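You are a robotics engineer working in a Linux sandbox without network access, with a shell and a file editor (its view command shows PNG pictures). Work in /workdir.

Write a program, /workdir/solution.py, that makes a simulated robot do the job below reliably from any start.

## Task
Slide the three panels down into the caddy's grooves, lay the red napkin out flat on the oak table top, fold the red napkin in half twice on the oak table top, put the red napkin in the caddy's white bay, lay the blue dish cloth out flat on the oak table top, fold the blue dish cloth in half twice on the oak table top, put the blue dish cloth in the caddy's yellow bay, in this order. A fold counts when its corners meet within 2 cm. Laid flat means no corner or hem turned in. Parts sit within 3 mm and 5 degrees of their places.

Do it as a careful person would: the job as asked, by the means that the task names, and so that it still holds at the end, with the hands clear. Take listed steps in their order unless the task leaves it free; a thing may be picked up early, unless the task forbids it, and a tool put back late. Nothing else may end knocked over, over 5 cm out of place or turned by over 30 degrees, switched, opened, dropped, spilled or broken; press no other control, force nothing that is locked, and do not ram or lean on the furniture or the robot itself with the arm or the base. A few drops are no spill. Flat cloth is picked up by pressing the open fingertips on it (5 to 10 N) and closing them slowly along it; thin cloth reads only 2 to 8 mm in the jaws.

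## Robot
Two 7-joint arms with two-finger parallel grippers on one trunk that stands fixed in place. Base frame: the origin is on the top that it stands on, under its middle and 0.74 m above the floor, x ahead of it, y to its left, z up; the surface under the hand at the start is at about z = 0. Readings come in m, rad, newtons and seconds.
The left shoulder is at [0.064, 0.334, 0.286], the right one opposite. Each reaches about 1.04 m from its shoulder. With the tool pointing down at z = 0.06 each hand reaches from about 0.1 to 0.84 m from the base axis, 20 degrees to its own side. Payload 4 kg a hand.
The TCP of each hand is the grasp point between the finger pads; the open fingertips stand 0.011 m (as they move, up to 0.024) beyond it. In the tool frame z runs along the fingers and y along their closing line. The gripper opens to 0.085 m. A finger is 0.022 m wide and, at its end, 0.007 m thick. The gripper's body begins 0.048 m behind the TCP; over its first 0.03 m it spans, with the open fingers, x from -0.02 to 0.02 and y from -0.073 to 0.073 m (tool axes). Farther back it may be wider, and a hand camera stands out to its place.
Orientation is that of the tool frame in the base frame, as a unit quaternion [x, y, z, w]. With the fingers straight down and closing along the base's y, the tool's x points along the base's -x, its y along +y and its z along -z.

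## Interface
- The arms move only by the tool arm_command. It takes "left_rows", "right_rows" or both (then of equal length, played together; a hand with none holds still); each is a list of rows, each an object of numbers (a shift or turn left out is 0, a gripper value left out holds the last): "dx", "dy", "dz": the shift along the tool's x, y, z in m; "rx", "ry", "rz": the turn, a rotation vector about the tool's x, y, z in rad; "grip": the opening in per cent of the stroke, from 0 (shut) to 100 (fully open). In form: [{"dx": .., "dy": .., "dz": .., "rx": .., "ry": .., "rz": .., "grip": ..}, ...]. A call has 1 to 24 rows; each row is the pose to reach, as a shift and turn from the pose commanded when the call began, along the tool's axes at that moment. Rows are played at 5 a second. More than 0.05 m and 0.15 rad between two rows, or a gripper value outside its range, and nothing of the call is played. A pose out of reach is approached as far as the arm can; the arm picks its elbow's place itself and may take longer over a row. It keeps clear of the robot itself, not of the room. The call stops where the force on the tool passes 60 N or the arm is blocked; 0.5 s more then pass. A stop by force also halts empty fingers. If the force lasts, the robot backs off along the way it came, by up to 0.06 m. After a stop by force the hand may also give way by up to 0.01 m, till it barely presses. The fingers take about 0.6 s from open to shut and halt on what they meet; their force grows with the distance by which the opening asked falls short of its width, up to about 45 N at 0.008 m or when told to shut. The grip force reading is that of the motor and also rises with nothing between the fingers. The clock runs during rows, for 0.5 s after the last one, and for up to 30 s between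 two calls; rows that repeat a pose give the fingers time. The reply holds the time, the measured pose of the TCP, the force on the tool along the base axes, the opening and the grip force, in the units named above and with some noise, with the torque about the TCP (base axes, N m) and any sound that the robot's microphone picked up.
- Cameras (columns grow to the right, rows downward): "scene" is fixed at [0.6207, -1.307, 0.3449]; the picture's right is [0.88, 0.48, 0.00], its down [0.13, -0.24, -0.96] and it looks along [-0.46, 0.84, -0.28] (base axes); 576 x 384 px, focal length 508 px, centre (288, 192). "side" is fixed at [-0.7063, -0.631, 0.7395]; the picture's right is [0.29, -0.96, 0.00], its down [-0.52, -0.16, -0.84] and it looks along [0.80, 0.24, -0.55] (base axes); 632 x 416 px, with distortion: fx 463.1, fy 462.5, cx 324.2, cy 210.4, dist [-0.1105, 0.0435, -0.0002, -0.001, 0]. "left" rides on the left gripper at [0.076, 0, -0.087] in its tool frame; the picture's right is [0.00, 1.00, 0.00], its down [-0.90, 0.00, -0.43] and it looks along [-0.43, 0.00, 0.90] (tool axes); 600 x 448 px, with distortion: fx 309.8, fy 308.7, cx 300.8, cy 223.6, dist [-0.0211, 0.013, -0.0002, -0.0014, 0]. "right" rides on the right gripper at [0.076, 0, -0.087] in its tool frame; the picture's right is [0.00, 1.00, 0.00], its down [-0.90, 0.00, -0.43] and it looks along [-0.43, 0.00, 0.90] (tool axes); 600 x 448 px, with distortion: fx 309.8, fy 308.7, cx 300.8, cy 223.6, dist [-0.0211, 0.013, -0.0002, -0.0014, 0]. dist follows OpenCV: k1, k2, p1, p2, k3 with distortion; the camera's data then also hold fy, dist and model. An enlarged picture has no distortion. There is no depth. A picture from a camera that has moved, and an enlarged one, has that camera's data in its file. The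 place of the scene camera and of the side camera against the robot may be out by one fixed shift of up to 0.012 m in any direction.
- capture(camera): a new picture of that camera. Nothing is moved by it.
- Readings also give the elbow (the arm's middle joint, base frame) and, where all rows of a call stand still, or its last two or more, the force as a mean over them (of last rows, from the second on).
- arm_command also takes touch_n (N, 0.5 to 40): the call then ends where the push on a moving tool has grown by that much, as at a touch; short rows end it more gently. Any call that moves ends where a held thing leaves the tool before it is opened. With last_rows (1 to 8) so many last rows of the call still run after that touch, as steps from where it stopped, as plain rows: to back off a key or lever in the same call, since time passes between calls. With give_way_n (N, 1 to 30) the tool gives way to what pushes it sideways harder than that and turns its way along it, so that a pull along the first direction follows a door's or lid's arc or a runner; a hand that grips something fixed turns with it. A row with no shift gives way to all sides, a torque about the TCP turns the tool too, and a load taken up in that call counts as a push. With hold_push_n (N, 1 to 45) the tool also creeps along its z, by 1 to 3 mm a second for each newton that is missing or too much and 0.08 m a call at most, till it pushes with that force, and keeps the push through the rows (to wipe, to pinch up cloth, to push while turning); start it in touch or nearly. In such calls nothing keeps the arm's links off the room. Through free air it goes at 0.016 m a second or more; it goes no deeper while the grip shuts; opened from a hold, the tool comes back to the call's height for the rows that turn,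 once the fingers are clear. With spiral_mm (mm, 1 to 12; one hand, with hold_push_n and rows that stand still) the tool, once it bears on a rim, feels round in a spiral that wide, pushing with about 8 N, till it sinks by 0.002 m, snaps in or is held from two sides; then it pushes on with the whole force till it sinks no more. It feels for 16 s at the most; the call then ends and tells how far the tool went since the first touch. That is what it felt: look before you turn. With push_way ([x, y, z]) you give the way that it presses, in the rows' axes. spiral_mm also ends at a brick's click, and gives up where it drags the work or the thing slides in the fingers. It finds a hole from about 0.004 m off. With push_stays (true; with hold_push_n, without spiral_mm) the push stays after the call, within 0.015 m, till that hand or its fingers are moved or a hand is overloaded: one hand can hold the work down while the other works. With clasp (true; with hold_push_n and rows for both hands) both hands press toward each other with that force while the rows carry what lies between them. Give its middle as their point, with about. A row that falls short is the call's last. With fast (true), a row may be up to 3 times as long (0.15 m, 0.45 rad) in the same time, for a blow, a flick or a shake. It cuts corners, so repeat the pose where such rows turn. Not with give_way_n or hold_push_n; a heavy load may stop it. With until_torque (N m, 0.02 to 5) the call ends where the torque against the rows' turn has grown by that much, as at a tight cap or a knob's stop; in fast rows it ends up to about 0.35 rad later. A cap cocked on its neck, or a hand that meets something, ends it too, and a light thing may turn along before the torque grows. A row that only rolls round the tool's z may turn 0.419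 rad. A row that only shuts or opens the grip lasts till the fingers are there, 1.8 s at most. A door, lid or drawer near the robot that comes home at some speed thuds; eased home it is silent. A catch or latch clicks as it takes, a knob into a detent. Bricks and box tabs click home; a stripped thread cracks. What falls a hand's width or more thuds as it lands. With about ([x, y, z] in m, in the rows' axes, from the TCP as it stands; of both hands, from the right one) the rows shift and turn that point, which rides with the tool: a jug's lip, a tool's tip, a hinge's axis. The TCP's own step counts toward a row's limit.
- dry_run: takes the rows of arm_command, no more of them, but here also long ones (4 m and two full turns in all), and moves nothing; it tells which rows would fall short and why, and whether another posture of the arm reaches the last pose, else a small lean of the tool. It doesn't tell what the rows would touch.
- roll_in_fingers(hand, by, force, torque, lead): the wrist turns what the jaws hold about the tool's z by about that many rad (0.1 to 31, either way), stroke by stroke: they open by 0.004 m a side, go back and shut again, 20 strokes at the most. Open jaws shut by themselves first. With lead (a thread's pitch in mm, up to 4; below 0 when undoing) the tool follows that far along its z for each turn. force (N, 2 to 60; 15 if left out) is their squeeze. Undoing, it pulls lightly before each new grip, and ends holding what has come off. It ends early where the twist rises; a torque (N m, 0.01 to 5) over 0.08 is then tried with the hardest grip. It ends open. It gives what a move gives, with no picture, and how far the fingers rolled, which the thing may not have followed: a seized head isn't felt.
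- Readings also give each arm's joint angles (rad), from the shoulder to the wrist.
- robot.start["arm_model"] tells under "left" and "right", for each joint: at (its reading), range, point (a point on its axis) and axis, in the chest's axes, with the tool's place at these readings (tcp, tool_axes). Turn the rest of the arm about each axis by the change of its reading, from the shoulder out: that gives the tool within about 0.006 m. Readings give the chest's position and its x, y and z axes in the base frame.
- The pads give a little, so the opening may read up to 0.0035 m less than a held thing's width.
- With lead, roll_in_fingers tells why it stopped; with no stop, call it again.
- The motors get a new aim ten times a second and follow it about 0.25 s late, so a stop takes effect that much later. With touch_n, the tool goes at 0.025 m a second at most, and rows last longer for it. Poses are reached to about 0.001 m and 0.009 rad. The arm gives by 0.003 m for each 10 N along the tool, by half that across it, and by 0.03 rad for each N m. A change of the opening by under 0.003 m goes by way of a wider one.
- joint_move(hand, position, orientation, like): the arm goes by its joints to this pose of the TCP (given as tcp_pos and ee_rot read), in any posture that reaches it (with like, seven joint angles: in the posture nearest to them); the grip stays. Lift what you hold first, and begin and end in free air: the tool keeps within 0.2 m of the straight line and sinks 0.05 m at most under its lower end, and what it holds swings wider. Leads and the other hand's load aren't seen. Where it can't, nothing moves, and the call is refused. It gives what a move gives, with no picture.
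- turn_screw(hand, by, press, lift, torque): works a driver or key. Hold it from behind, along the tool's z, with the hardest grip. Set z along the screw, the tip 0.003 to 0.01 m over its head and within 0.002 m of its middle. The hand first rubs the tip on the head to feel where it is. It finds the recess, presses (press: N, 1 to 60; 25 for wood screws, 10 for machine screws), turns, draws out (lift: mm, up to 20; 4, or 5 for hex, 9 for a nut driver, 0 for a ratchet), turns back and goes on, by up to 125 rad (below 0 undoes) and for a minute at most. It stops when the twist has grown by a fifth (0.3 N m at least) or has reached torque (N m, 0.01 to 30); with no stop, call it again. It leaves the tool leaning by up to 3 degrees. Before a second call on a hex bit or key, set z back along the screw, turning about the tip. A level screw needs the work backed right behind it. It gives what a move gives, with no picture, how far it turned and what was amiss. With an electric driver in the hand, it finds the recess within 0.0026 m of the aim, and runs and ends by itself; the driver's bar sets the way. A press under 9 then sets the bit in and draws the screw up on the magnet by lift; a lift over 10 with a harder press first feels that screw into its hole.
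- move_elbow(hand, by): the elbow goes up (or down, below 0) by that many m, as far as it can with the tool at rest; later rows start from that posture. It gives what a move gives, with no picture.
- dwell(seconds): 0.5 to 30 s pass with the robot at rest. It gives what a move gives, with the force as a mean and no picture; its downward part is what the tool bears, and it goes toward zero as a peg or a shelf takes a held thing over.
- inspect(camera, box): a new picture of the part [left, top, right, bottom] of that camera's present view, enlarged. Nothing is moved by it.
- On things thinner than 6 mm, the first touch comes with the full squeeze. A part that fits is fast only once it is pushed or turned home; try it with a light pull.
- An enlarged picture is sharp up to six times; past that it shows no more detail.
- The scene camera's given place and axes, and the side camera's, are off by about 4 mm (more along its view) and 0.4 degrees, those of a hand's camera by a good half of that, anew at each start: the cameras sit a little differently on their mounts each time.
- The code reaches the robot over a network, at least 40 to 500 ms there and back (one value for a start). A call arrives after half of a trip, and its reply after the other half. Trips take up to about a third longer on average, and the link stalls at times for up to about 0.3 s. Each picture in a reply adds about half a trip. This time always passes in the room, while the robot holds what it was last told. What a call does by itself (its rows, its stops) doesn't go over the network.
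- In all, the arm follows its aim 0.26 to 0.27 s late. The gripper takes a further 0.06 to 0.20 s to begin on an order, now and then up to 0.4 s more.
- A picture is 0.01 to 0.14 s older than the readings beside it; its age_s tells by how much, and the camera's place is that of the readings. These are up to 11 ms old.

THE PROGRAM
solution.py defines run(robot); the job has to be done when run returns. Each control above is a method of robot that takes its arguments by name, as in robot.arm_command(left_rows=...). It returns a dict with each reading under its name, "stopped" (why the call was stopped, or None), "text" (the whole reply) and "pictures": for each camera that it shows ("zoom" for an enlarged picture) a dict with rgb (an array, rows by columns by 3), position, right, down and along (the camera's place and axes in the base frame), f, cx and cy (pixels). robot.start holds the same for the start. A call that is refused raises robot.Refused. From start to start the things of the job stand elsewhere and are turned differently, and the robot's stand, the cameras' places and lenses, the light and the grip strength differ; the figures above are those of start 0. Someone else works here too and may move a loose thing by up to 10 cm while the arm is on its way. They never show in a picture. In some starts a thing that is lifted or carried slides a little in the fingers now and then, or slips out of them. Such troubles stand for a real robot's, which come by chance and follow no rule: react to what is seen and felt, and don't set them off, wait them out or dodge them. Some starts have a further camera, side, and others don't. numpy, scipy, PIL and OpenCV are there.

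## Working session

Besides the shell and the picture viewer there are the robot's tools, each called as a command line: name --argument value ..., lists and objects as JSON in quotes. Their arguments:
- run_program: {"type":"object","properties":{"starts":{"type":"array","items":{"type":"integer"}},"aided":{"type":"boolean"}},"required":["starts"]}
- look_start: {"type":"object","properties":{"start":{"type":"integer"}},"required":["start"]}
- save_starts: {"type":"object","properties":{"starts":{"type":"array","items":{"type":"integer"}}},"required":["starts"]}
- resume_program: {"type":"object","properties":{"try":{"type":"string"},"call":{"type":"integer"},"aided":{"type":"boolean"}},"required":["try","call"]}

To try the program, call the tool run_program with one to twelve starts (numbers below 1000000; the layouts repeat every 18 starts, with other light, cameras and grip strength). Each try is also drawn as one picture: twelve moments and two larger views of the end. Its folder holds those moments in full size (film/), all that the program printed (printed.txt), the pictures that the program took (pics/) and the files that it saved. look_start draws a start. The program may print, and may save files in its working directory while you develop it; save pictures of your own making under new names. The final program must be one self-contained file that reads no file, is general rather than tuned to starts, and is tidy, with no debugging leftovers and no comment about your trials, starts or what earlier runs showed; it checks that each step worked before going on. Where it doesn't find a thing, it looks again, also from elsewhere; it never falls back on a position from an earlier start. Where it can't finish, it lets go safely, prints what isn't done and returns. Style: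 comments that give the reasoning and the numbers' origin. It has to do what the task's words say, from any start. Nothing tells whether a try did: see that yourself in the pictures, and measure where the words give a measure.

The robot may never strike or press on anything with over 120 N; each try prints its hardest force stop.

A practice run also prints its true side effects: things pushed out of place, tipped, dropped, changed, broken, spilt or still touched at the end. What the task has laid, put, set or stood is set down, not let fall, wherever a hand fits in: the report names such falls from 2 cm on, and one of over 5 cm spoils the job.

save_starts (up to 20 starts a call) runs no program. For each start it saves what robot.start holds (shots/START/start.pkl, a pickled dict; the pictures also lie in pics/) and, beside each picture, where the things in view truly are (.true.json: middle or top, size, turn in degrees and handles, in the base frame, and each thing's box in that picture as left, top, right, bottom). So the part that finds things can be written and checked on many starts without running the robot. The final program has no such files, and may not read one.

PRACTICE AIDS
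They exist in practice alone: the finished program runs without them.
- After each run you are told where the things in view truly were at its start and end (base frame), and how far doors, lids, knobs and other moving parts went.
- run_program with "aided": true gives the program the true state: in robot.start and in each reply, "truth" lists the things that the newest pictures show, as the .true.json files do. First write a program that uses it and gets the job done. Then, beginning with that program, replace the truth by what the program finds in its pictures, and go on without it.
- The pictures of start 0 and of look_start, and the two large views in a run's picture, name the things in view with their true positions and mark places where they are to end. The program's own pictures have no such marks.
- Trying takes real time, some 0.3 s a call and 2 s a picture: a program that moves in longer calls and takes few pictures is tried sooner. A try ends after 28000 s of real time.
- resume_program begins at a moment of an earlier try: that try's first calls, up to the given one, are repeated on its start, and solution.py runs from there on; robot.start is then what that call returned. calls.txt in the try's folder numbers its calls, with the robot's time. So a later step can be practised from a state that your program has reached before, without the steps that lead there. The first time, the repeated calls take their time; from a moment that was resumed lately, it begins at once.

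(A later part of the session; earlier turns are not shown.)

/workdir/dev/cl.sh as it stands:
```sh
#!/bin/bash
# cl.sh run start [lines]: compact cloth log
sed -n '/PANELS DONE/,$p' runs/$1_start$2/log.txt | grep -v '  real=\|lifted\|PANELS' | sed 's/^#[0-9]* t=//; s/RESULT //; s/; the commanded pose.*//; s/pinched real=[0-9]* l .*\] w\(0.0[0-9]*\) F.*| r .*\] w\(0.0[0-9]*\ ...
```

```bash
cd /workdir && cat src/c_caddy.py; bash dev/cl.sh 023 72 70; echo ------; bash dev/cl.sh 023 75 70
```

```text
# ---------------------------------------------------------------------------------------------
# Seeing the caddy and the panels. Their sizes were measured in pictures from above.
# ---------------------------------------------------------------------------------------------

RIM, FLOOR = 0.04, 0.008         # heights of the caddy's walls and of its floor
PITCH = 0.195                    # from groove to groove
POST = 0.013                     # from a groove's middle to the bay's coloured floor
BEAM = 0.1057                    # half the caddy's width
LONG, THICK, TALL = 0.196, 0.009, 0.065      # a panel; its top is level over 80 mm and slopes to 40 mm at the ends
PANEL_CORNERS = np.array([[side * x, y, z - TALL / 2] for x, z in ((LONG / 2, 0), (LONG / 2, 0.04), (0.04, TALL))
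                          for side in (-1, 1) for y in (-THICK / 2, THICK / 2)])
STAND = 0.01                     # height of the panels' feet in their stand


def green_mask(picture):
    rg, gb, light = tints(picture['rgb'], picture['oak'])
    return (rg < -0.33) & (gb > -0.27) & (gb < 0.3) & (light < 2.1)


def corrected(picture, error):
    """The picture's camera, shifted along and turned about its own axes."""
    axes = np.stack([picture[name] for name in ('right', 'down', 'along')], 1)
    right, down, along = (axes @ Rotation.from_rotvec(error[3:]).as_matrix()).T
    return {**picture, 'position': picture['position'] + axes @ error[:3], 'right': right, 'down': down, 'along': along}


def green_ends(picture, pixels, outward, reach):
    """How many pixels outward of each given one the green ends. NaN where no such edge is in reach."""
    steps = np.arange(-reach - 3, reach + 3.1, 0.5)
    uv = (pixels[:, None] + steps[:, None] * outward[:, None]).astype(np.float32)
    green, rgb = (cv2.remap(image.astype(np.float32), uv[..., 0], uv[..., 1], cv2.INTER_LINEAR, borderValue=(np.nan,) * 3)
                  for image in (green_mask(picture), picture['rgb']))
    drops = np.stack([green[:, i - 6:i].mean(1) - green[:, i + 1:i + 7].mean(1) for i in range(6, len(steps) - 6)], 1)
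    best = np.argmax(np.nan_to_num(drops) - 0.1 * np.abs(steps[6:-6]) / reach, 1)
    rows = np.arange(len(best))
    # Across the edge one colour blends into the other; the shares add up to its place within a pixel.
    blend = rgb[rows[:, None], best[:, None] + np.arange(1, 12)]
    change = blend[:, :1] - blend[:, -1:]
    share = ((blend - blend[:, -1:]) * change).sum(2) / ((change ** 2).sum(2) + 1)
    place = steps[best + 1] + 0.5 * (np.clip(share, 0, 1).sum(1) - 0.5)
    return np.where(drops[rows, best] > 0.6, place, np.nan)


class Body:
    """A green thing of known shape that stands at xy, with its length along `yaw`."""

    def __init__(self, xy, yaw):
        self.xy, self.yaw, self.match = np.array(xy, float), yaw, 0.0

    @property
    def along(self):
        return direction(self.yaw)

    def placed(self, points):
        points = np.asarray(points, float)
        level = self.xy + points[..., :1] * self.along + points[..., 1:2] * perp(self.along)
        return np.concatenate([level, points[..., 2:]], -1)

    def solids(self):
        """The corners of each of its blocks, in the base frame."""
        return [self.placed([[x, y, z] for x in xs for y in ys for z in (0, top)]) for xs, ys, top in self.blocks]

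    def height(self, xy):
        """Its height at these places, with a margin of 1.5 mm round each block."""
        x, y = (xy - self.xy) @ self.along, (xy - self.xy) @ perp(self.along)
        return np.max([top * (np.abs(x - np.mean(xs)) < np.ptp(xs) / 2 + 0.0015) * (np.abs(y - np.mean(ys)) < np.ptp(ys) / 2 + 0.0015)
                       for xs, ys, top in self.blocks], 0)

    def edge_points(self, picture, reach):
        """Points along the edges (own frame), where the picture shows them, the normals there, and the share found."""
        points, pixels, normals = [], [], []
        for a, b, inside in self.edges(picture):
            line = np.linspace(a, b, max(4, int(norm(np.subtract(a, b)) / 0.005)) + 2)[1:-1]
            uv = project(picture, self.placed(line))
            normal = perp(unit(uv[-1] - uv[0]))
            normal *= np.sign(normal @ (uv[0] - project(picture, self.placed(inside))))
            points, pixels, normals = points + list(line), pixels + list(uv), normals + [normal] * len(line)
        points, pixels, normals = np.array(points), np.array(pixels), np.array(normals)
        shift = green_ends(picture, pixels, normals, reach)
        shown = ((pixels > 6) & (pixels < np.array(picture['rgb'].shape[1::-1]) - 7)).all(1)
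        found = shown & np.isfinite(shift)
        return points[found], (pixels + shift[:, None] * normals)[found], normals[found], found.sum() / max(shown.sum(), 20)

    def fit(self, pictures, calibrate=False):
        """Moves the body till its edges lie on the pictures'. Returns the camera's error, if asked to find it."""
        error = np.zeros(6)
        for reach in (20, 8, 3):
            views = [self.edge_points(corrected(picture, error), reach) for picture in pictures]
            self.match = min(view[3] for view in views)
            if self.match < 0.1:
                break
            first = np.r_[self.xy, self.yaw, np.zeros(6 * calibrate)]
            # What the edges leave open stays as it was. The camera's mount is good to 3 mm and 0.3 degrees.
            spread = np.r_[0.03, 0.03, 0.2, [0.003] * 3, [0.005] * 3][:len(first)]

            def misfit(step):
                values = first + step * spread
                self.xy, self.yaw, error[:len(values) - 3] = values[:2], values[2], values[3:]
                off = np.concatenate([((project(corrected(picture, error), self.placed(points)) - pixels) * normals).sum(1)
                                      for picture, (points, pixels, normals, _) in zip(pictures, views)])
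                return np.r_[np.arcsinh(off / 0.5), 2 * step]      # arcsinh tames the false edges
            misfit(least_squares(misfit, np.zeros(len(first))).x)
        return error


class Caddy(Body):
    """Its length runs from the white bay to the yellow one."""

    # Blocks (x range, y range, top): the sills, the walls and the posts are green; the last is the floor.
    blocks = ([((x - POST, x + POST), (-BEAM, BEAM), FLOOR) for x in (-PITCH, 0, PITCH)]
              + [((-PITCH, PITCH), (side * 0.096, side * BEAM), RIM) for side in (-1, 1)]
              + [((x - POST, x + POST), (side * 0.085, side * BEAM), RIM) for x in (-PITCH, 0, PITCH) for side in (-1, 1)]
              + [((-PITCH, PITCH), (-BEAM, BEAM), FLOOR)])

    @classmethod
    def find(cls, picture, xy):
        view = TopView(picture, xy, 0.4, FLOOR, 0.002)
        rg, gb, light = tints(view.rgb, picture['oak'])
        bordered = cv2.dilate(opened(view.redrawn(green_mask(picture)), 1), disc(3)) > 0
        middles = []
        for floor in ((gb < -0.27) & (gb > -0.6) & (light > 1.6) | dye_mask(view.rgb, picture['oak'], 'red'),      # the napkin may lie in it
                      (gb > 0.35) & (rg < 0.1)):
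            count, labels, stats, centres = cv2.connectedComponentsWithStats(opened(floor & view.seen, 2))
            bays = [i for i in range(1, count) if stats[i, 4] * view.scale ** 2 > 0.012 and bordered[labels == i].sum() > 50]
            if not bays:
                return None
            middles.append(view.place(centres[max(bays, key=lambda i: stats[i, 4])]))
        return cls(np.mean(middles, 0), heading(middles[1] - middles[0])) if abs(norm(middles[1] - middles[0]) - PITCH) < 0.05 else None

    def edges(self, picture):
        """The walls' outer rims against the oak, and the green sills against the bays' floors."""
        rims = [([-0.2, y, RIM], [0.2, y, RIM], [0, 0, RIM]) for y in (-BEAM, BEAM)]
        sills = [([x + side * POST, -0.065, FLOOR], [x + side * POST, 0.065, FLOOR], [x, 0, FLOOR])
                 for x, side in ((-PITCH, 1), (0, -1), (0, 1), (PITCH, -1))]
        return rims + sills

    def groove(self, index):
        return self.xy + index * PITCH * self.along

    def bay(self, colour):
        return self.groove(-0.5 if colour == 'red' else 0.5)


class Panel(Body):
    """A panel standing on its long edge, with its foot at the given height."""

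    def __init__(self, xy, yaw, foot=STAND):
        super().__init__(xy, yaw)
        self.foot, self.corners = foot, PANEL_CORNERS + [0, 0, foot + TALL / 2]
        self.blocks = [((-LONG / 2, LONG / 2), (-THICK / 2, THICK / 2), foot + TALL)]

    def edges(self, picture):
        """The upper part of the outline; the stand's rails hide the foot."""
        ring = self.corners[cv2.convexHull(project(picture, self.placed(self.corners)).astype(np.float32), returnPoints=False)[:, 0]]
        middle = self.corners.mean(0)
        return [(a, b, middle) for a, b in zip(ring, np.roll(ring, 1, 0)) if min(a[2], b[2]) > self.foot + 0.01]

    def solids(self):
        return [self.placed(self.corners)]


class Stand(Body):
    """The wooden stand: a plate with a pair of rails for each of its three slots, 46 mm apart."""

    blocks = [((-0.1, 0.1), (-0.07, 0.07), STAND)] + [((-0.075, 0.075), (y - 0.013, y + 0.013), 0.024) for y in (-0.046, 0, 0.046)]


def shadow(picture, solids):
    """The mask that convex solids cover in a picture."""
    mask = np.zeros(picture['rgb'].shape[:2], np.uint8)
    for corners in solids:
        cv2.fillConvexPoly(mask, cv2.convexHull((16 * project(picture, corners)).astype(np.int32)), 1, shift=4)
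    return mask


def other_green(picture, solids):
    """The green in a picture that the known solids do not account for."""
    return green_mask(picture) & (cv2.dilate(shadow(picture, solids), disc(3)) == 0)


def green_patches(picture, xy, solids, z):
    """Middle, length (a vector), width and area of each patch of other green near xy, taken to be at height z."""
    view = TopView(picture, xy, 0.35, z)
    patches = []
    for contour in cv2.findContours(opened(view.redrawn(other_green(picture, solids)), 2), cv2.RETR_EXTERNAL, cv2.CHAIN_APPROX_SIMPLE)[0]:
        box = view.place(cv2.boxPoints(cv2.minAreaRect(contour)))
        width, length = sorted((box[1] - box[0], box[2] - box[1]), key=norm)
        patches.append((box.mean(0), length, norm(width), cv2.contourArea(contour) * view.scale ** 2))
    return sorted(patches, key=lambda patch: -patch[3])


def fit_fallen(pictures, solids, xy, yaw):
    """Middle and axes (length, thickness, foot to top) of a panel that lies anyhow near xy.

    It takes the pose whose outline covers the most of the other green, and the least of what is
    not green, in all pictures. Returns also the share of that green which it covers."""
    worth = [other_green(picture, solids) - 0.7 * ~green_mask(picture) for picture in pictures]
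    sums = [np.pad(np.cumsum(image, 1), ((0, 0), (1, 0))).astype(np.float32) for image in worth]

    def pose(v):
        return at(xy, 0.025) + 0.01 * v[:3], Rotation.from_euler('ZYX', [yaw + 0.1 * v[3], 0.1 * v[4], 0.3 * v[5]]).as_matrix()

    def cost(v):
        middle, axes = pose(v)
        corners = middle + PANEL_CORNERS @ axes.T
        total = 0.0
        for picture, running in zip(pictures, sums):      # the sum over a convex outline, from each row's running sum
            ring = cv2.convexHull(project(picture, corners).astype(np.float32))[:, 0]
            sides, rows = np.roll(ring, -1, 0) - ring, np.arange(len(running))[:, None]
            columns = ring[:, 0] + 0.5 + (rows - ring[:, 1]) * sides[:, 0] / np.where(sides[:, 1] == 0, 1e-4, sides[:, 1])
            left, right = columns[:, sides[:, 1] < 0].max(1), columns[:, sides[:, 1] >= 0].min(1)
            ends = np.stack([left, np.maximum(left, right)], 1).clip(0, running.shape[1] - 1).astype(np.float32)
            total += np.diff(cv2.remap(running, ends, np.hstack([rows, rows]).astype(np.float32), cv2.INTER_LINEAR)).sum()
        return 3e5 * max(0.0, -corners[:, 2].min()) - total

    def search(v, rounds):
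        simplex = np.vstack([v, v + np.eye(6)])
        return minimize(cost, v, method='Nelder-Mead', options={'initial_simplex': simplex, 'maxfev': rounds, 'xatol': 0.02, 'fatol': 2})

    tries = [search(np.array([0, 0, 0.5, 0, 0, roll / 0.3]), 250) for roll in np.arange(8) * np.pi / 4]
    for _ in range(2):
        tries = [search(result.x, 350) for result in sorted(tries, key=lambda result: result.fun)[:3]]
    best = min(tries, key=lambda result: result.fun)
    return pose(best.x) + (-best.fun / max(1, sum((image > 0).sum() for image in worth)),)
288 021_red f-1 A271 
312 022_reddrag f-1 A533  (.021)
331 TROUBLE a pinch missed (.022,.000)
341 023_redspreadB f-1 A560 
375 024_redspreadB f-1 A726 s 272 269 270 273 m 1 22 10 11 b 9 10 15 11 g2 (.018,.020)
438 031_red f-1 A288  (.047,.027) (.020,.019)
447 ["left hand out of reach, approached as far as the arm can: row 13 (row 13: the arm would meet the robot's body; short by 0.01 m and 0.017 rad)"]
447 TROUBLE a hand fell short
487 ['right hand out of reach, approached as far as the arm can: row 16 (row 16: joint 6 at its end (1 is at the shoulder); short by 0.026 m and 0.07 rad)']
487 TROUBLE a hand fell short
524 ['right hand out of reach, approached as far as the arm can: row 16 (row 16: joint 6 at its end (1 is at the shoulder); short by 0.026 m and 0.07 rad)']
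524 TROUBLE a hand fell short
560 ['right hand out of reach, approached as far as the arm can: row 16 (row 16: joint 6 at its end (1 is at the shoulder); short by 0.025 m and 0.07 rad)']
560 TROUBLE a hand fell short
575 END real=1443
------
166 009_red f-1 A239 
194 010_reddrag f-1 A294  (.023)
210 TROUBLE a pinch missed (.011,.000)
220 011_redspreadB f-1 A292 
266 012_redspreadB f-1 A563  (.022,.022)
303 013_redspreadB f-1 A705 s 269 269 260 269 m 1 13 12 22 b 7 19 14 50 g3 (.018,.017)
359 ['left hand out of reach, approached as far as the arm can: row 10 (row 10: joint 6 at its end (1 is at the shoulder); short by 0.023 m and 0.07 rad)'] (.015,.020)
359 TROUBLE a hand fell short
403 022_red f-1 A281 
420 TROUBLE a pinch missed (.003)
458 028_red f-1 A167 
501 ['left hand out of reach, approached as far as the arm can: row 10 (row 10: joint 6 at its end (1 is at the shoulder); short by 0.028 m and 0.07 rad)'] (.078)
501 TROUBLE a hand fell short
545 037_red f-1 A125 
558 TROUBLE a pinch missed (.033,.000)
588 ['left hand out of reach, approached as far as the arm can: row 10 (row 10: joint 6 at its end (1 is at the shoulder); short by 0.022 m and 0.07 rad)']
588 TROUBLE a hand fell short
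622 ['left hand out of reach, approached as far as the arm can: row 10 (row 10: joint 6 at its end (1 is at the shoulder); short by 0.026 m and 0.07 rad)']
622 TROUBLE a hand fell short
666 049_red f-1 A144 
734 055_red f-1 A143  (.074,.052) (.068,.015)
780 ['left hand out of reach, approached as far as the arm can: row 10 (row 10: joint 6 at its end (1 is at the shoulder); short by 0.026 m and 0.07 rad)'] (.108)
780 TROUBLE a hand fell short
814 ['left hand out of reach, approached as far as the arm can: row 10 (row 10: joint 6 at its end (1 is at the shoulder); short by 0.025 m and 0.07 rad)']
814 TROUBLE a hand fell short
830 END real=2836
```

```bash
cd /workdir && ls runs/023_start72 | head -80; ls runs/023_start75 | tr '\n' ' '; sed -n '/PANELS DONE/,$p' runs/023_start72/log.txt | cut -c1-220 | head -50
```

```text
calls.txt
film
film.png
log.txt
p001_look.pkl
p002_look.pkl
p003_look.pkl
p004_look.pkl
p005_look.pkl
p006_look.pkl
p007_look.pkl
p008_look.pkl
p009_look.pkl
p010_look.pkl
p011_look.pkl
p012_look.pkl
p013_look.pkl
p014_look.pkl
p016_look.pkl
p017_look.pkl
p018_look.pkl
p019_look.pkl
p020_red.pkl
p021_red.pkl
p022_reddrag.pkl
p023_redspreadB.pkl
p024_redspreadB.pkl
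p025_redflipA.pkl
p029_red.pkl
p030_red.pkl
p031_red.pkl
p032_reddrag.pkl
p036_red.pkl
p040_red.pkl
pics
printed.txt
solution.py
x001_look.jpg
x002_look.jpg
x003_look.jpg
x004_look.jpg
x005_look.jpg
x006_look.jpg
x007_look.jpg
x008_look.jpg
x009_look.jpg
x010_look.jpg
x011_look.jpg
x012_look.jpg
x013_look.jpg
x014_look.jpg
x015_fallen.jpg
x016_look.jpg
x017_look.jpg
x018_look.jpg
x019_look.jpg
x020_red.jpg
x021_red.jpg
x022_reddrag.jpg
x023_redspreadB.jpg
x024_redspreadB.jpg
x025_redflipA.jpg
x026_hook.jpg
x027_hook.jpg
x028_hook.jpg
x029_red.jpg
x030_red.jpg
x031_red.jpg
x032_reddrag.jpg
x033_hook.jpg
x034_hook.jpg
x035_hook.jpg
x036_red.jpg
x037_hook.jpg
x038_hook.jpg
x039_hook.jpg
x040_red.jpg
x041_hook.jpg
x042_hook.jpg
x043_hook.jpg
calls.txt film film.png log.txt p001_look.pkl p002_look.pkl p003_look.pkl p004_look.pkl p005_look.pkl p006_look.pkl p007_look.pkl p008_red.pkl p009_red.pkl p010_reddrag.pkl p011_redspreadB.pkl p012_redspreadB.pkl p013_redspreadB.pkl p014_redflipA.pkl p017_red.pkl p020_red.pkl p021_red.pkl p022_red.pkl p023_reddrag.pkl p026_red.pkl p027_red.pkl p028_red.pkl p029_reddrag.pkl p032_red.pkl p035_red.pkl p036_red.pkl p037_red.pkl p038_redspreadB.pkl p041_red.pkl p044_red.pkl p047_red.pkl p048_red.pkl p049_red.pkl p050_redspreadA.pkl p053_red.pkl p054_red.pkl p055_red.pkl p056_reddrag.pkl p059_red.pkl pics printed.txt solution.py x001_look.jpg x002_look.jpg x003_look.jpg x004_look.jpg x005_look.jpg x006_look.jpg x007_look.jpg x008_red.jpg x009_red.jpg x010_reddrag.jpg x011_redspreadB.jpg x012_redspreadB.jpg x013_redspreadB.jpg x014_redflipA.jpg x015_hook.jpg x016_hook.jpg x017_red.jpg x018_hook.jpg x019_hook.jpg x020_red.jpg x021_red.jpg x022_red.jpg x023_reddrag.jpg x024_hook.jpg x025_hook.jpg x026_red.jpg x027_red.jpg x028_red.jpg x029_reddrag.jpg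 x030_hook.jpg x031_hook.jpg x032_red.jpg x033_hook.jpg x034_hook.jpg x035_red.jpg x036_red.jpg x037_red.jpg x038_redspreadB.jpg x039_hook.jpg x040_hook.jpg x041_red.jpg x042_hook.jpg x043_hook.jpg x044_red.jpg x045_hook.jpg x046_hook.jpg x047_red.jpg x048_red.jpg x049_red.jpg x050_redspreadA.jpg x051_hook.jpg x052_hook.jpg x053_red.jpg x054_red.jpg x055_red.jpg x056_reddrag.jpg x057_hook.jpg x058_hook.jpg x059_red.jpg x060_hook.jpg x061_hook.jpg #143 t=277 PANELS DONE
#149 t=288 RESULT 021_red folds -1 A271 
#153 t=298 pinched real=471 l [0.35, 0.177, 0.025] w0.0021 F[-1.0, 0.9, 7.8] j0.1 | r [0.42, -0.301, 0.304] w0.0851 F[0.0, 0.5, -0.5] j0.2
#160 t=312 RESULT 022_reddrag folds -1 A533 
#164 t=331 pinched real=568 l [0.353, 0.117, 0.025] w0.0022 F[0.0, -1.2, 7.0] j0.1 | r [0.527, 0.006, 0.025] w0.0000 F[0.7, 0.2, 7.4] j0.1
#164 t=331 TROUBLE a pinch missed
#164 t=331  real=568 l [0.353, 0.117, 0.025] w0.0022 F[0.0, -1.2, 7.0] j0.1 | r [0.527, 0.006, 0.025] w0.0000 F[0.7, 0.2, 7.4] j0.1
#169 t=341 RESULT 023_redspreadB folds -1 A560 
#173 t=356 pinched real=618 l [0.54, -0.002, 0.025] w0.0018 F[-0.1, -1.6, 5.4] j0.0 | r [0.416, -0.187, 0.025] w0.0020 F[0.7, 1.4, 5.9] j-0.1
#180 t=375 RESULT 024_redspreadB folds -1 A726 s 272 269 270 273 m 1 22 10 11 b 9 10 15 11 g2
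#185 t=394 pinched real=714 l [0.308, 0.101, 0.025] w0.0047 F[1.0, -4.9, 6.0] j-0.1 | r [0.306, -0.128, 0.025] w0.0027 F[1.0, 3.6, 5.3] j0.0
#186 t=396 pinched real=723 l [0.306, 0.106, 0.026] w0.0020 F[0.2, 0.7, 0.8] j-0.1 | r [0.305, -0.13, 0.025] w0.0019 F[0.4, 1.7, 7.0] j0.0
#208 t=438 RESULT 031_red folds -1 A288 
#210 t=447 ["left hand out of reach, approached as far as the arm can: row 13 (row 13: the arm would meet the robot's body; short by 0.01 m and 0.017 rad)"]
#210 t=447 TROUBLE a hand fell short
#210 t=447  real=913 l [0.045, 0.01, 0.178] w0.0504 F[0.2, -0.5, -0.4] j-0.5 | r [0.42, -0.3, 0.3] w0.0015 F[0.0, 0.8, -0.2] j0.7
#224 t=487 ['right hand out of reach, approached as far as the arm can: row 16 (row 16: joint 6 at its end (1 is at the shoulder); short by 0.026 m and 0.07 rad)']
#224 t=487 TROUBLE a hand fell short
#224 t=487  real=1058 l [0.38, 0.461, 0.299] w0.0850 F[-0.1, 1.1, 0.4] j0.2 | r [0.41, 0.174, 0.38] w0.0018 F[-1.1, 0.8, -0.7] j0.3
#238 t=524 ['right hand out of reach, approached as far as the arm can: row 16 (row 16: joint 6 at its end (1 is at the shoulder); short by 0.026 m and 0.07 rad)']
#238 t=524 TROUBLE a hand fell short
#238 t=524  real=1209 l [0.38, 0.459, 0.302] w0.0850 F[-0.5, -0.3, 0.3] j0.2 | r [0.409, 0.171, 0.378] w0.0021 F[-0.4, -0.1, 0.3] j0.5
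#252 t=560 ['right hand out of reach, approached as far as the arm can: row 16 (row 16: joint 6 at its end (1 is at the shoulder); short by 0.025 m and 0.07 rad)']
#252 t=560 TROUBLE a hand fell short
#252 t=560  real=1364 l [0.38, 0.461, 0.301] w0.0852 F[0.1, 0.0, -1.1] j0.2 | r [0.408, 0.176, 0.378] w0.0024 F[-0.1, 0.1, 0.6] j0.4
#257 t=575 END real=1443
```

```bash
cd /workdir && cat dev/sheet.py; R=runs/023_start72; S=runs/023_start75; python3 dev/sheet.py dev/v/a.jpg 4 440 $R/x024* $R/x025* $R/x027* $R/x028* $R/x034* $R/x035* $R/x042* $R/x043* $S/x013* $S/x014* $S/x015* $S/x016* $S/x018* $S/x019* $S/x024* $S/x025*; ls runs/023_start75/pics | wc -l
```

```text
#!/usr/bin/env python3
"""sheet.py out cols width files... : contact sheet"""
import sys, cv2, numpy as np, os
def sheet(out, cols, w, files):
    ims=[]
    for f in files:
        im=cv2.imread(f) if isinstance(f,str) else f
        h=int(w*0.75)
        s=min(w/im.shape[1],h/im.shape[0])
        im=cv2.resize(im,None,fx=s,fy=s,interpolation=cv2.INTER_AREA if s<1 else cv2.INTER_CUBIC)
        c=np.zeros((h,w,3),np.uint8); c[:min(h,im.shape[0]),:min(w,im.shape[1])]=im[:h,:w]
        if isinstance(f,str): cv2.putText(c,os.path.basename(f)[:-4],(3,14),0,0.45,(0,255,255),1)
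        ims.append(c)
    while len(ims)%cols: ims.append(np.zeros_like(ims[0]))
    cv2.imwrite(out,np.vstack([np.hstack(ims[i:i+cols]) for i in range(0,len(ims),cols)]),[cv2.IMWRITE_JPEG_QUALITY,90])
if __name__=='__main__':
    sheet(sys.argv[1],int(sys.argv[2]),int(sys.argv[3]),sys.argv[4:])
148
```

View /workdir/dev/v/a.jpg

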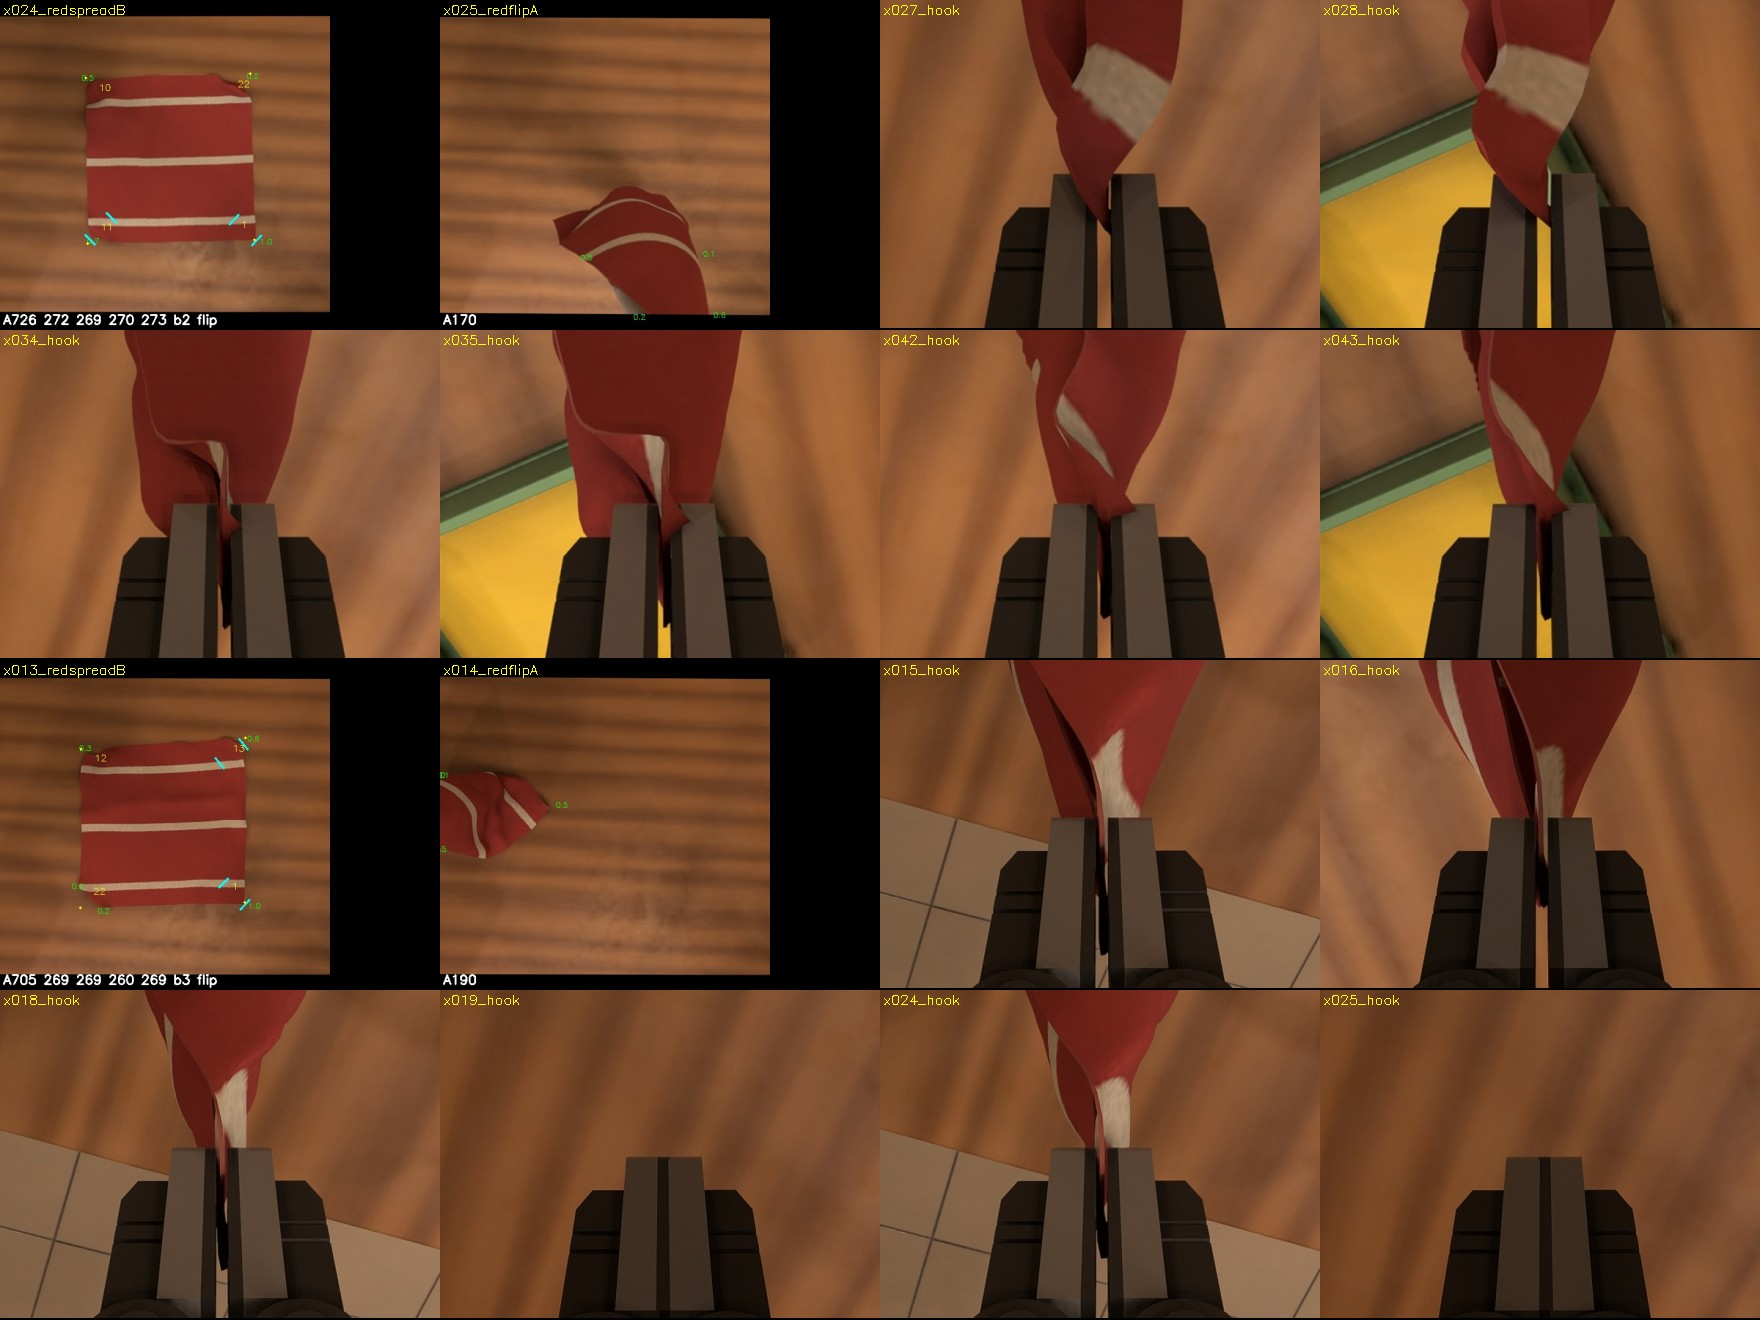

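```bash
cd /workdir && ls runs/023_start*/x*zcarry.jpg | wc -l; python3 dev/sheet.py dev/v/a.jpg 6 320 $(ls runs/023_start*/x*zcarry.jpg | head -24); python3 dev/sheet.py dev/v/b.jpg 6 320 $(ls runs/023_start*/x*zhover.jpg | head -24)
```

```text
23
```

View /workdir/dev/v/a.jpg

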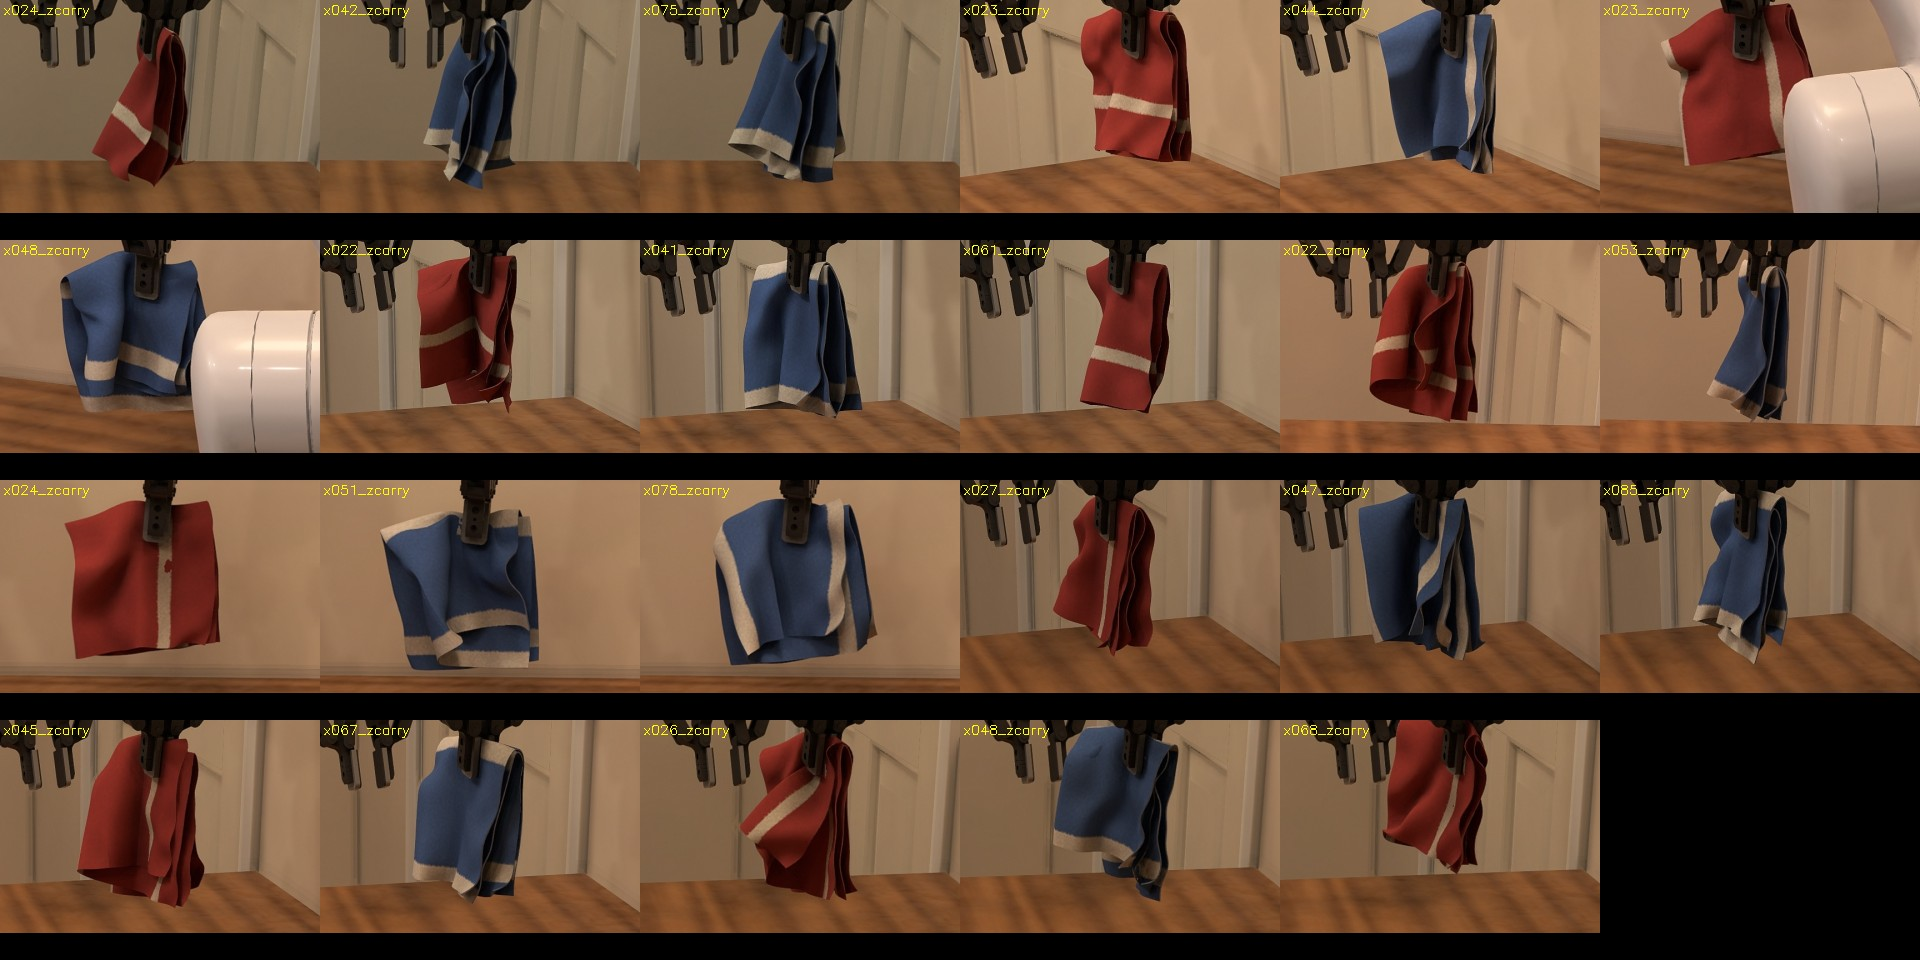

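View /workdir/dev/v/b.jpg

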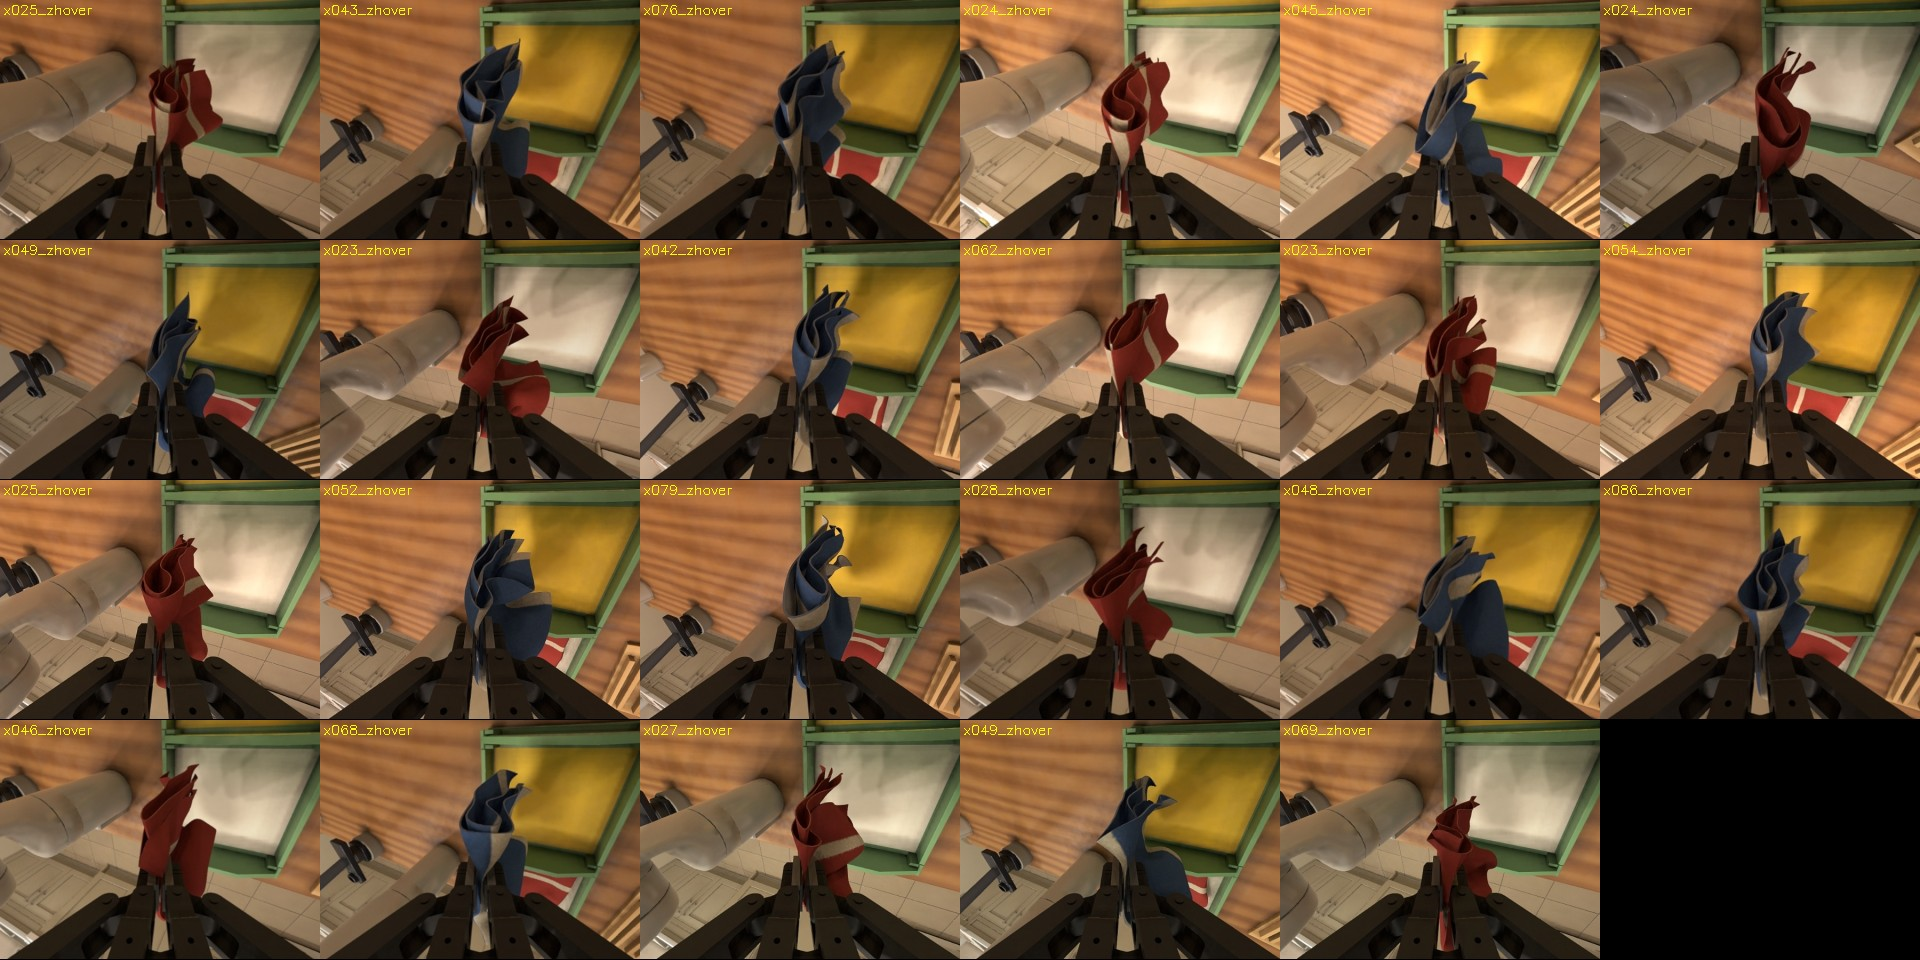

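```bash
cd /workdir && cat dev/lib.py; cat dev/t29.py; ls shots | tr '\n' ' '; cat dev/mock.py; cat dev/t23.py
```

```text
import glob, pickle, os, sys
src = '\n\n'.join(open(f).read() for f in sorted(glob.glob('/workdir/src/*.py')))
exec(compile(src, 'src', 'exec'))
_cwd = os.getcwd(); os.chdir('/tmp'); exec(open('/workdir/dev/hooks.py').read()); os.chdir(_cwd)
def load(f):
    p = pickle.load(open(f, 'rb'))
    if p['rgb'].ndim < 3: p['rgb'] = cv2.imdecode(p['rgb'], 1)
    return p
def tile(ims, cols, out='/workdir/dev/v/a.jpg', size=None):
    if size: ims = [cv2.resize(i, (size, int(size * i.shape[0] / i.shape[1])), interpolation=cv2.INTER_AREA) for i in ims]
    h, w = max(i.shape[0] for i in ims), max(i.shape[1] for i in ims)
    ims = [np.pad(i, ((0, h - i.shape[0]), (0, w - i.shape[1]), (0, 0))) for i in ims]
    while len(ims) % cols: ims.append(np.zeros_like(ims[0]))
    cv2.imwrite(out, np.vstack([np.hstack(ims[i:i + cols]) for i in range(0, len(ims), cols)]), [cv2.IMWRITE_JPEG_QUALITY, 90])
_load = load
def load(f):
    p = _load(f); p.setdefault('oak', oak_tints(p['rgb'])); return p
exec(open('/workdir/dev/lib.py').read())
run=sys.argv[1]; ims=[]
for kind in ('fold1','fold2'):
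  for f in sorted(glob.glob('/workdir/runs/%s_start*/p*%s.pkl'%(run,kind))):
    p=load(f); col='red' if 'red' in os.path.basename(f) else 'blue'; c=Cloth(TopView(p,WORK,0.27),col); q=c.area and c.quad()
    if not q: print(f,'no quad'); continue
    _,a,b=q.axis(Y); print(f[18:],'A%.0f alongY %.0f X %.0f'%(c.area*1e4,a*1e3,b*1e3),np.round(q.sides*1e3),'m',np.round(q.missing*1e3),'g%.1f sk%.2f'%(q.bulge*1e3,q.skew), neat_folds(c))
    if kind=='fold2':
        v=TopView(p,q.centre,0.095,scale=0.0007); im=np.clip(v.rgb*1.6,0,255).astype(np.uint8)[:,:,::-1].copy(); cv2.putText(im,'%s %.0f %.0f'%(f[23:25+3],a*1e3,b*1e3),(3,14),0,0.5,(0,255,255),1); ims.append(im)
tile(ims,6)
0 1 10 11 12 13 14 15 16 17 2 3 4 5 6 7 8 9 """kinematic stand-in for the robot: mock.py start picfile... (pictures are handed out in turn for look_down)"""
import sys, os, pickle, numpy as np, cv2, importlib.util
from scipy.spatial.transform import Rotation as Rot
class Refused(Exception): pass
class Robot:
    Refused = Refused
    def __init__(s, k, pics):
        s.start = pickle.load(open(f'/workdir/shots/{k}/start.pkl', 'rb')); s.r = dict(s.start); s.pics = pics; s.i = 0
    def arm_command(s, touch_n=None, hold_push_n=None, **kw):
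        if touch_n and s.r["left_tcp_pos"][2] > 0.2 and "left_rows" in kw: return dict(s.r, stopped="as much as was asked", text="")
        stopped = None; r = dict(s.r); n = 0
        for h, y0, sg in (('left', .33, 1), ('right', -.33, -1)):
            rows = kw.get(h + '_rows')
            if not rows: continue
            assert 1 <= len(rows) <= 24; n = len(rows)
            p0 = np.array(r[h + '_tcp_pos']); R0 = Rot.from_quat(r[h + '_ee_rot']); lp, lR = p0, R0
            for row in rows:
                p = p0 + R0.apply([row.get(k, 0) for k in ('dx', 'dy', 'dz')]); R = R0 * Rot.from_rotvec([row.get(k, 0) for k in ('rx', 'ry', 'rz')])
                if np.linalg.norm(p - lp) > 0.05 or (lR.inv() * R).magnitude() > 0.15: raise Refused('step %s %s' % (np.linalg.norm(p - lp), (lR.inv() * R).magnitude()))
                if p[2] < 0.024 and touch_n: p[2] = 0.025; stopped = 'as much as was asked'
                M = R.as_matrix(); w = p - 0.3095 * M[:, 2]; d = np.linalg.norm(w - [0.06, y0, 0.286])
                if not 0.25 < d < 0.725: print('REACH', h, p.round(3), round(d, 3))
                if p[2] < 0.017: print('LOW', h, p.round(3))
                w0 = lp - 0.3095 * lR.as_matrix()[:, 2]
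                dy = -(lR.inv() * R).as_rotvec()[2] - (np.arctan2(w[1] - y0, w[0] - .06) - np.arctan2(w0[1] - y0, w0[0] - .06))
                j = list(r[h + '_joint angles']); j[6] -= sg * dy; r[h + '_joint angles'] = j
                if abs(j[6]) > 3.12: print('J7', h, p.round(3), round(j[6], 2))
                if 'grip' in row: r[h + "_gripper_width"] = max(float(os.environ.get("W", 0.002)), row['grip'] * 0.00085)
                lp, lR = p, R
            r[h + '_tcp_pos'] = lp.tolist(); r[h + '_ee_rot'] = lR.as_quat().tolist()
            r[h + '_elbow'] = m.elbow(h, m.Pose.from_axes(lp, lR.as_matrix())).tolist(); r[h + '_grip_force'] = 30 * (r[h + '_gripper_width'] < 0.0025)
        r['clock'] += n / 5 + 0.8; r['stopped'] = stopped; r['text'] = ''; s.r = r
        return r
    def capture(s, camera): return dict(pictures={camera: s.start['pictures'][camera]}, text='', stopped=None)
    def inspect(s, camera, box):
        if s.i >= len(s.pics): raise KeyboardInterrupt
        f = s.pics[s.i]
        if box == [122, 0, 478, 266]: s.i += 1
        p = pickle.load(open(f, 'rb'))
        if p['rgb'].ndim < 3: p['rgb'] = cv2.imdecode(p['rgb'], 1)
        return dict(pictures=dict(zoom=p), text='', stopped=None)
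os.makedirs('/tmp/mock', exist_ok=True); pics = [os.path.abspath(f) for f in sys.argv[2:]]; os.chdir('/tmp/mock'); os.system('rm -f *')
spec = importlib.util.spec_from_file_location('sol', '/workdir/solution.py'); m = importlib.util.module_from_spec(spec); spec.loader.exec_module(m)
exec(os.environ.get('PRE', ''), m.__dict__)
try: m.run(Robot(int(sys.argv[1]), pics))
except KeyboardInterrupt: pass
print(open('log.txt').read()[-6000:])
exec(open('/workdir/dev/mock2.py').read())
m.Caddy.edge_points = lambda *a: (0, 0, 0, 1)
for deg in (-40, -20, -8, 0, 8, 20, 40):
  for off in ((0, 0), (0.04, 0.03), (-0.04, -0.04)):
    a, job = new(None, 'red' if deg < 0 else 'blue'); c = m.WORK + off; job.spread = lambda *a: print('NOPLAN', end=' ')
    job.panels.caddy.bay = lambda colour: np.array([0.08, -0.53]) if colour == 'red' else np.array([0.3, -0.57])
    print(deg, off, end=' ')
    for folds, (p, q) in enumerate(((0.275, 0.275), (0.275, 0.137), (0.137, 0.137))):
        t = a.reading['clock']; job.folds = folds
        try:
            (job.fold if folds < 2 else job.put_away)(Fake(np.radians(deg), p, q, c)); a.look_down('right', m.WORK, 0.6, np.pi); print('ok%.0f' % (a.reading['clock'] - t), end=' ')
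        except m.Trouble as e: print('TROUBLE', e, end=' ')
    print()
a, job = new(); job.folds = 2
_s = job.shut
def sh(poses, **k): print({h: (round(p.yaw, 2), p.lean.round(2)) for h, p in poses.items()}); _s(poses, **k)
job.shut = sh; job.put_away(Fake(0, .137, .137)); print(a.pose('right').yaw, a.pose('right').lean)
```

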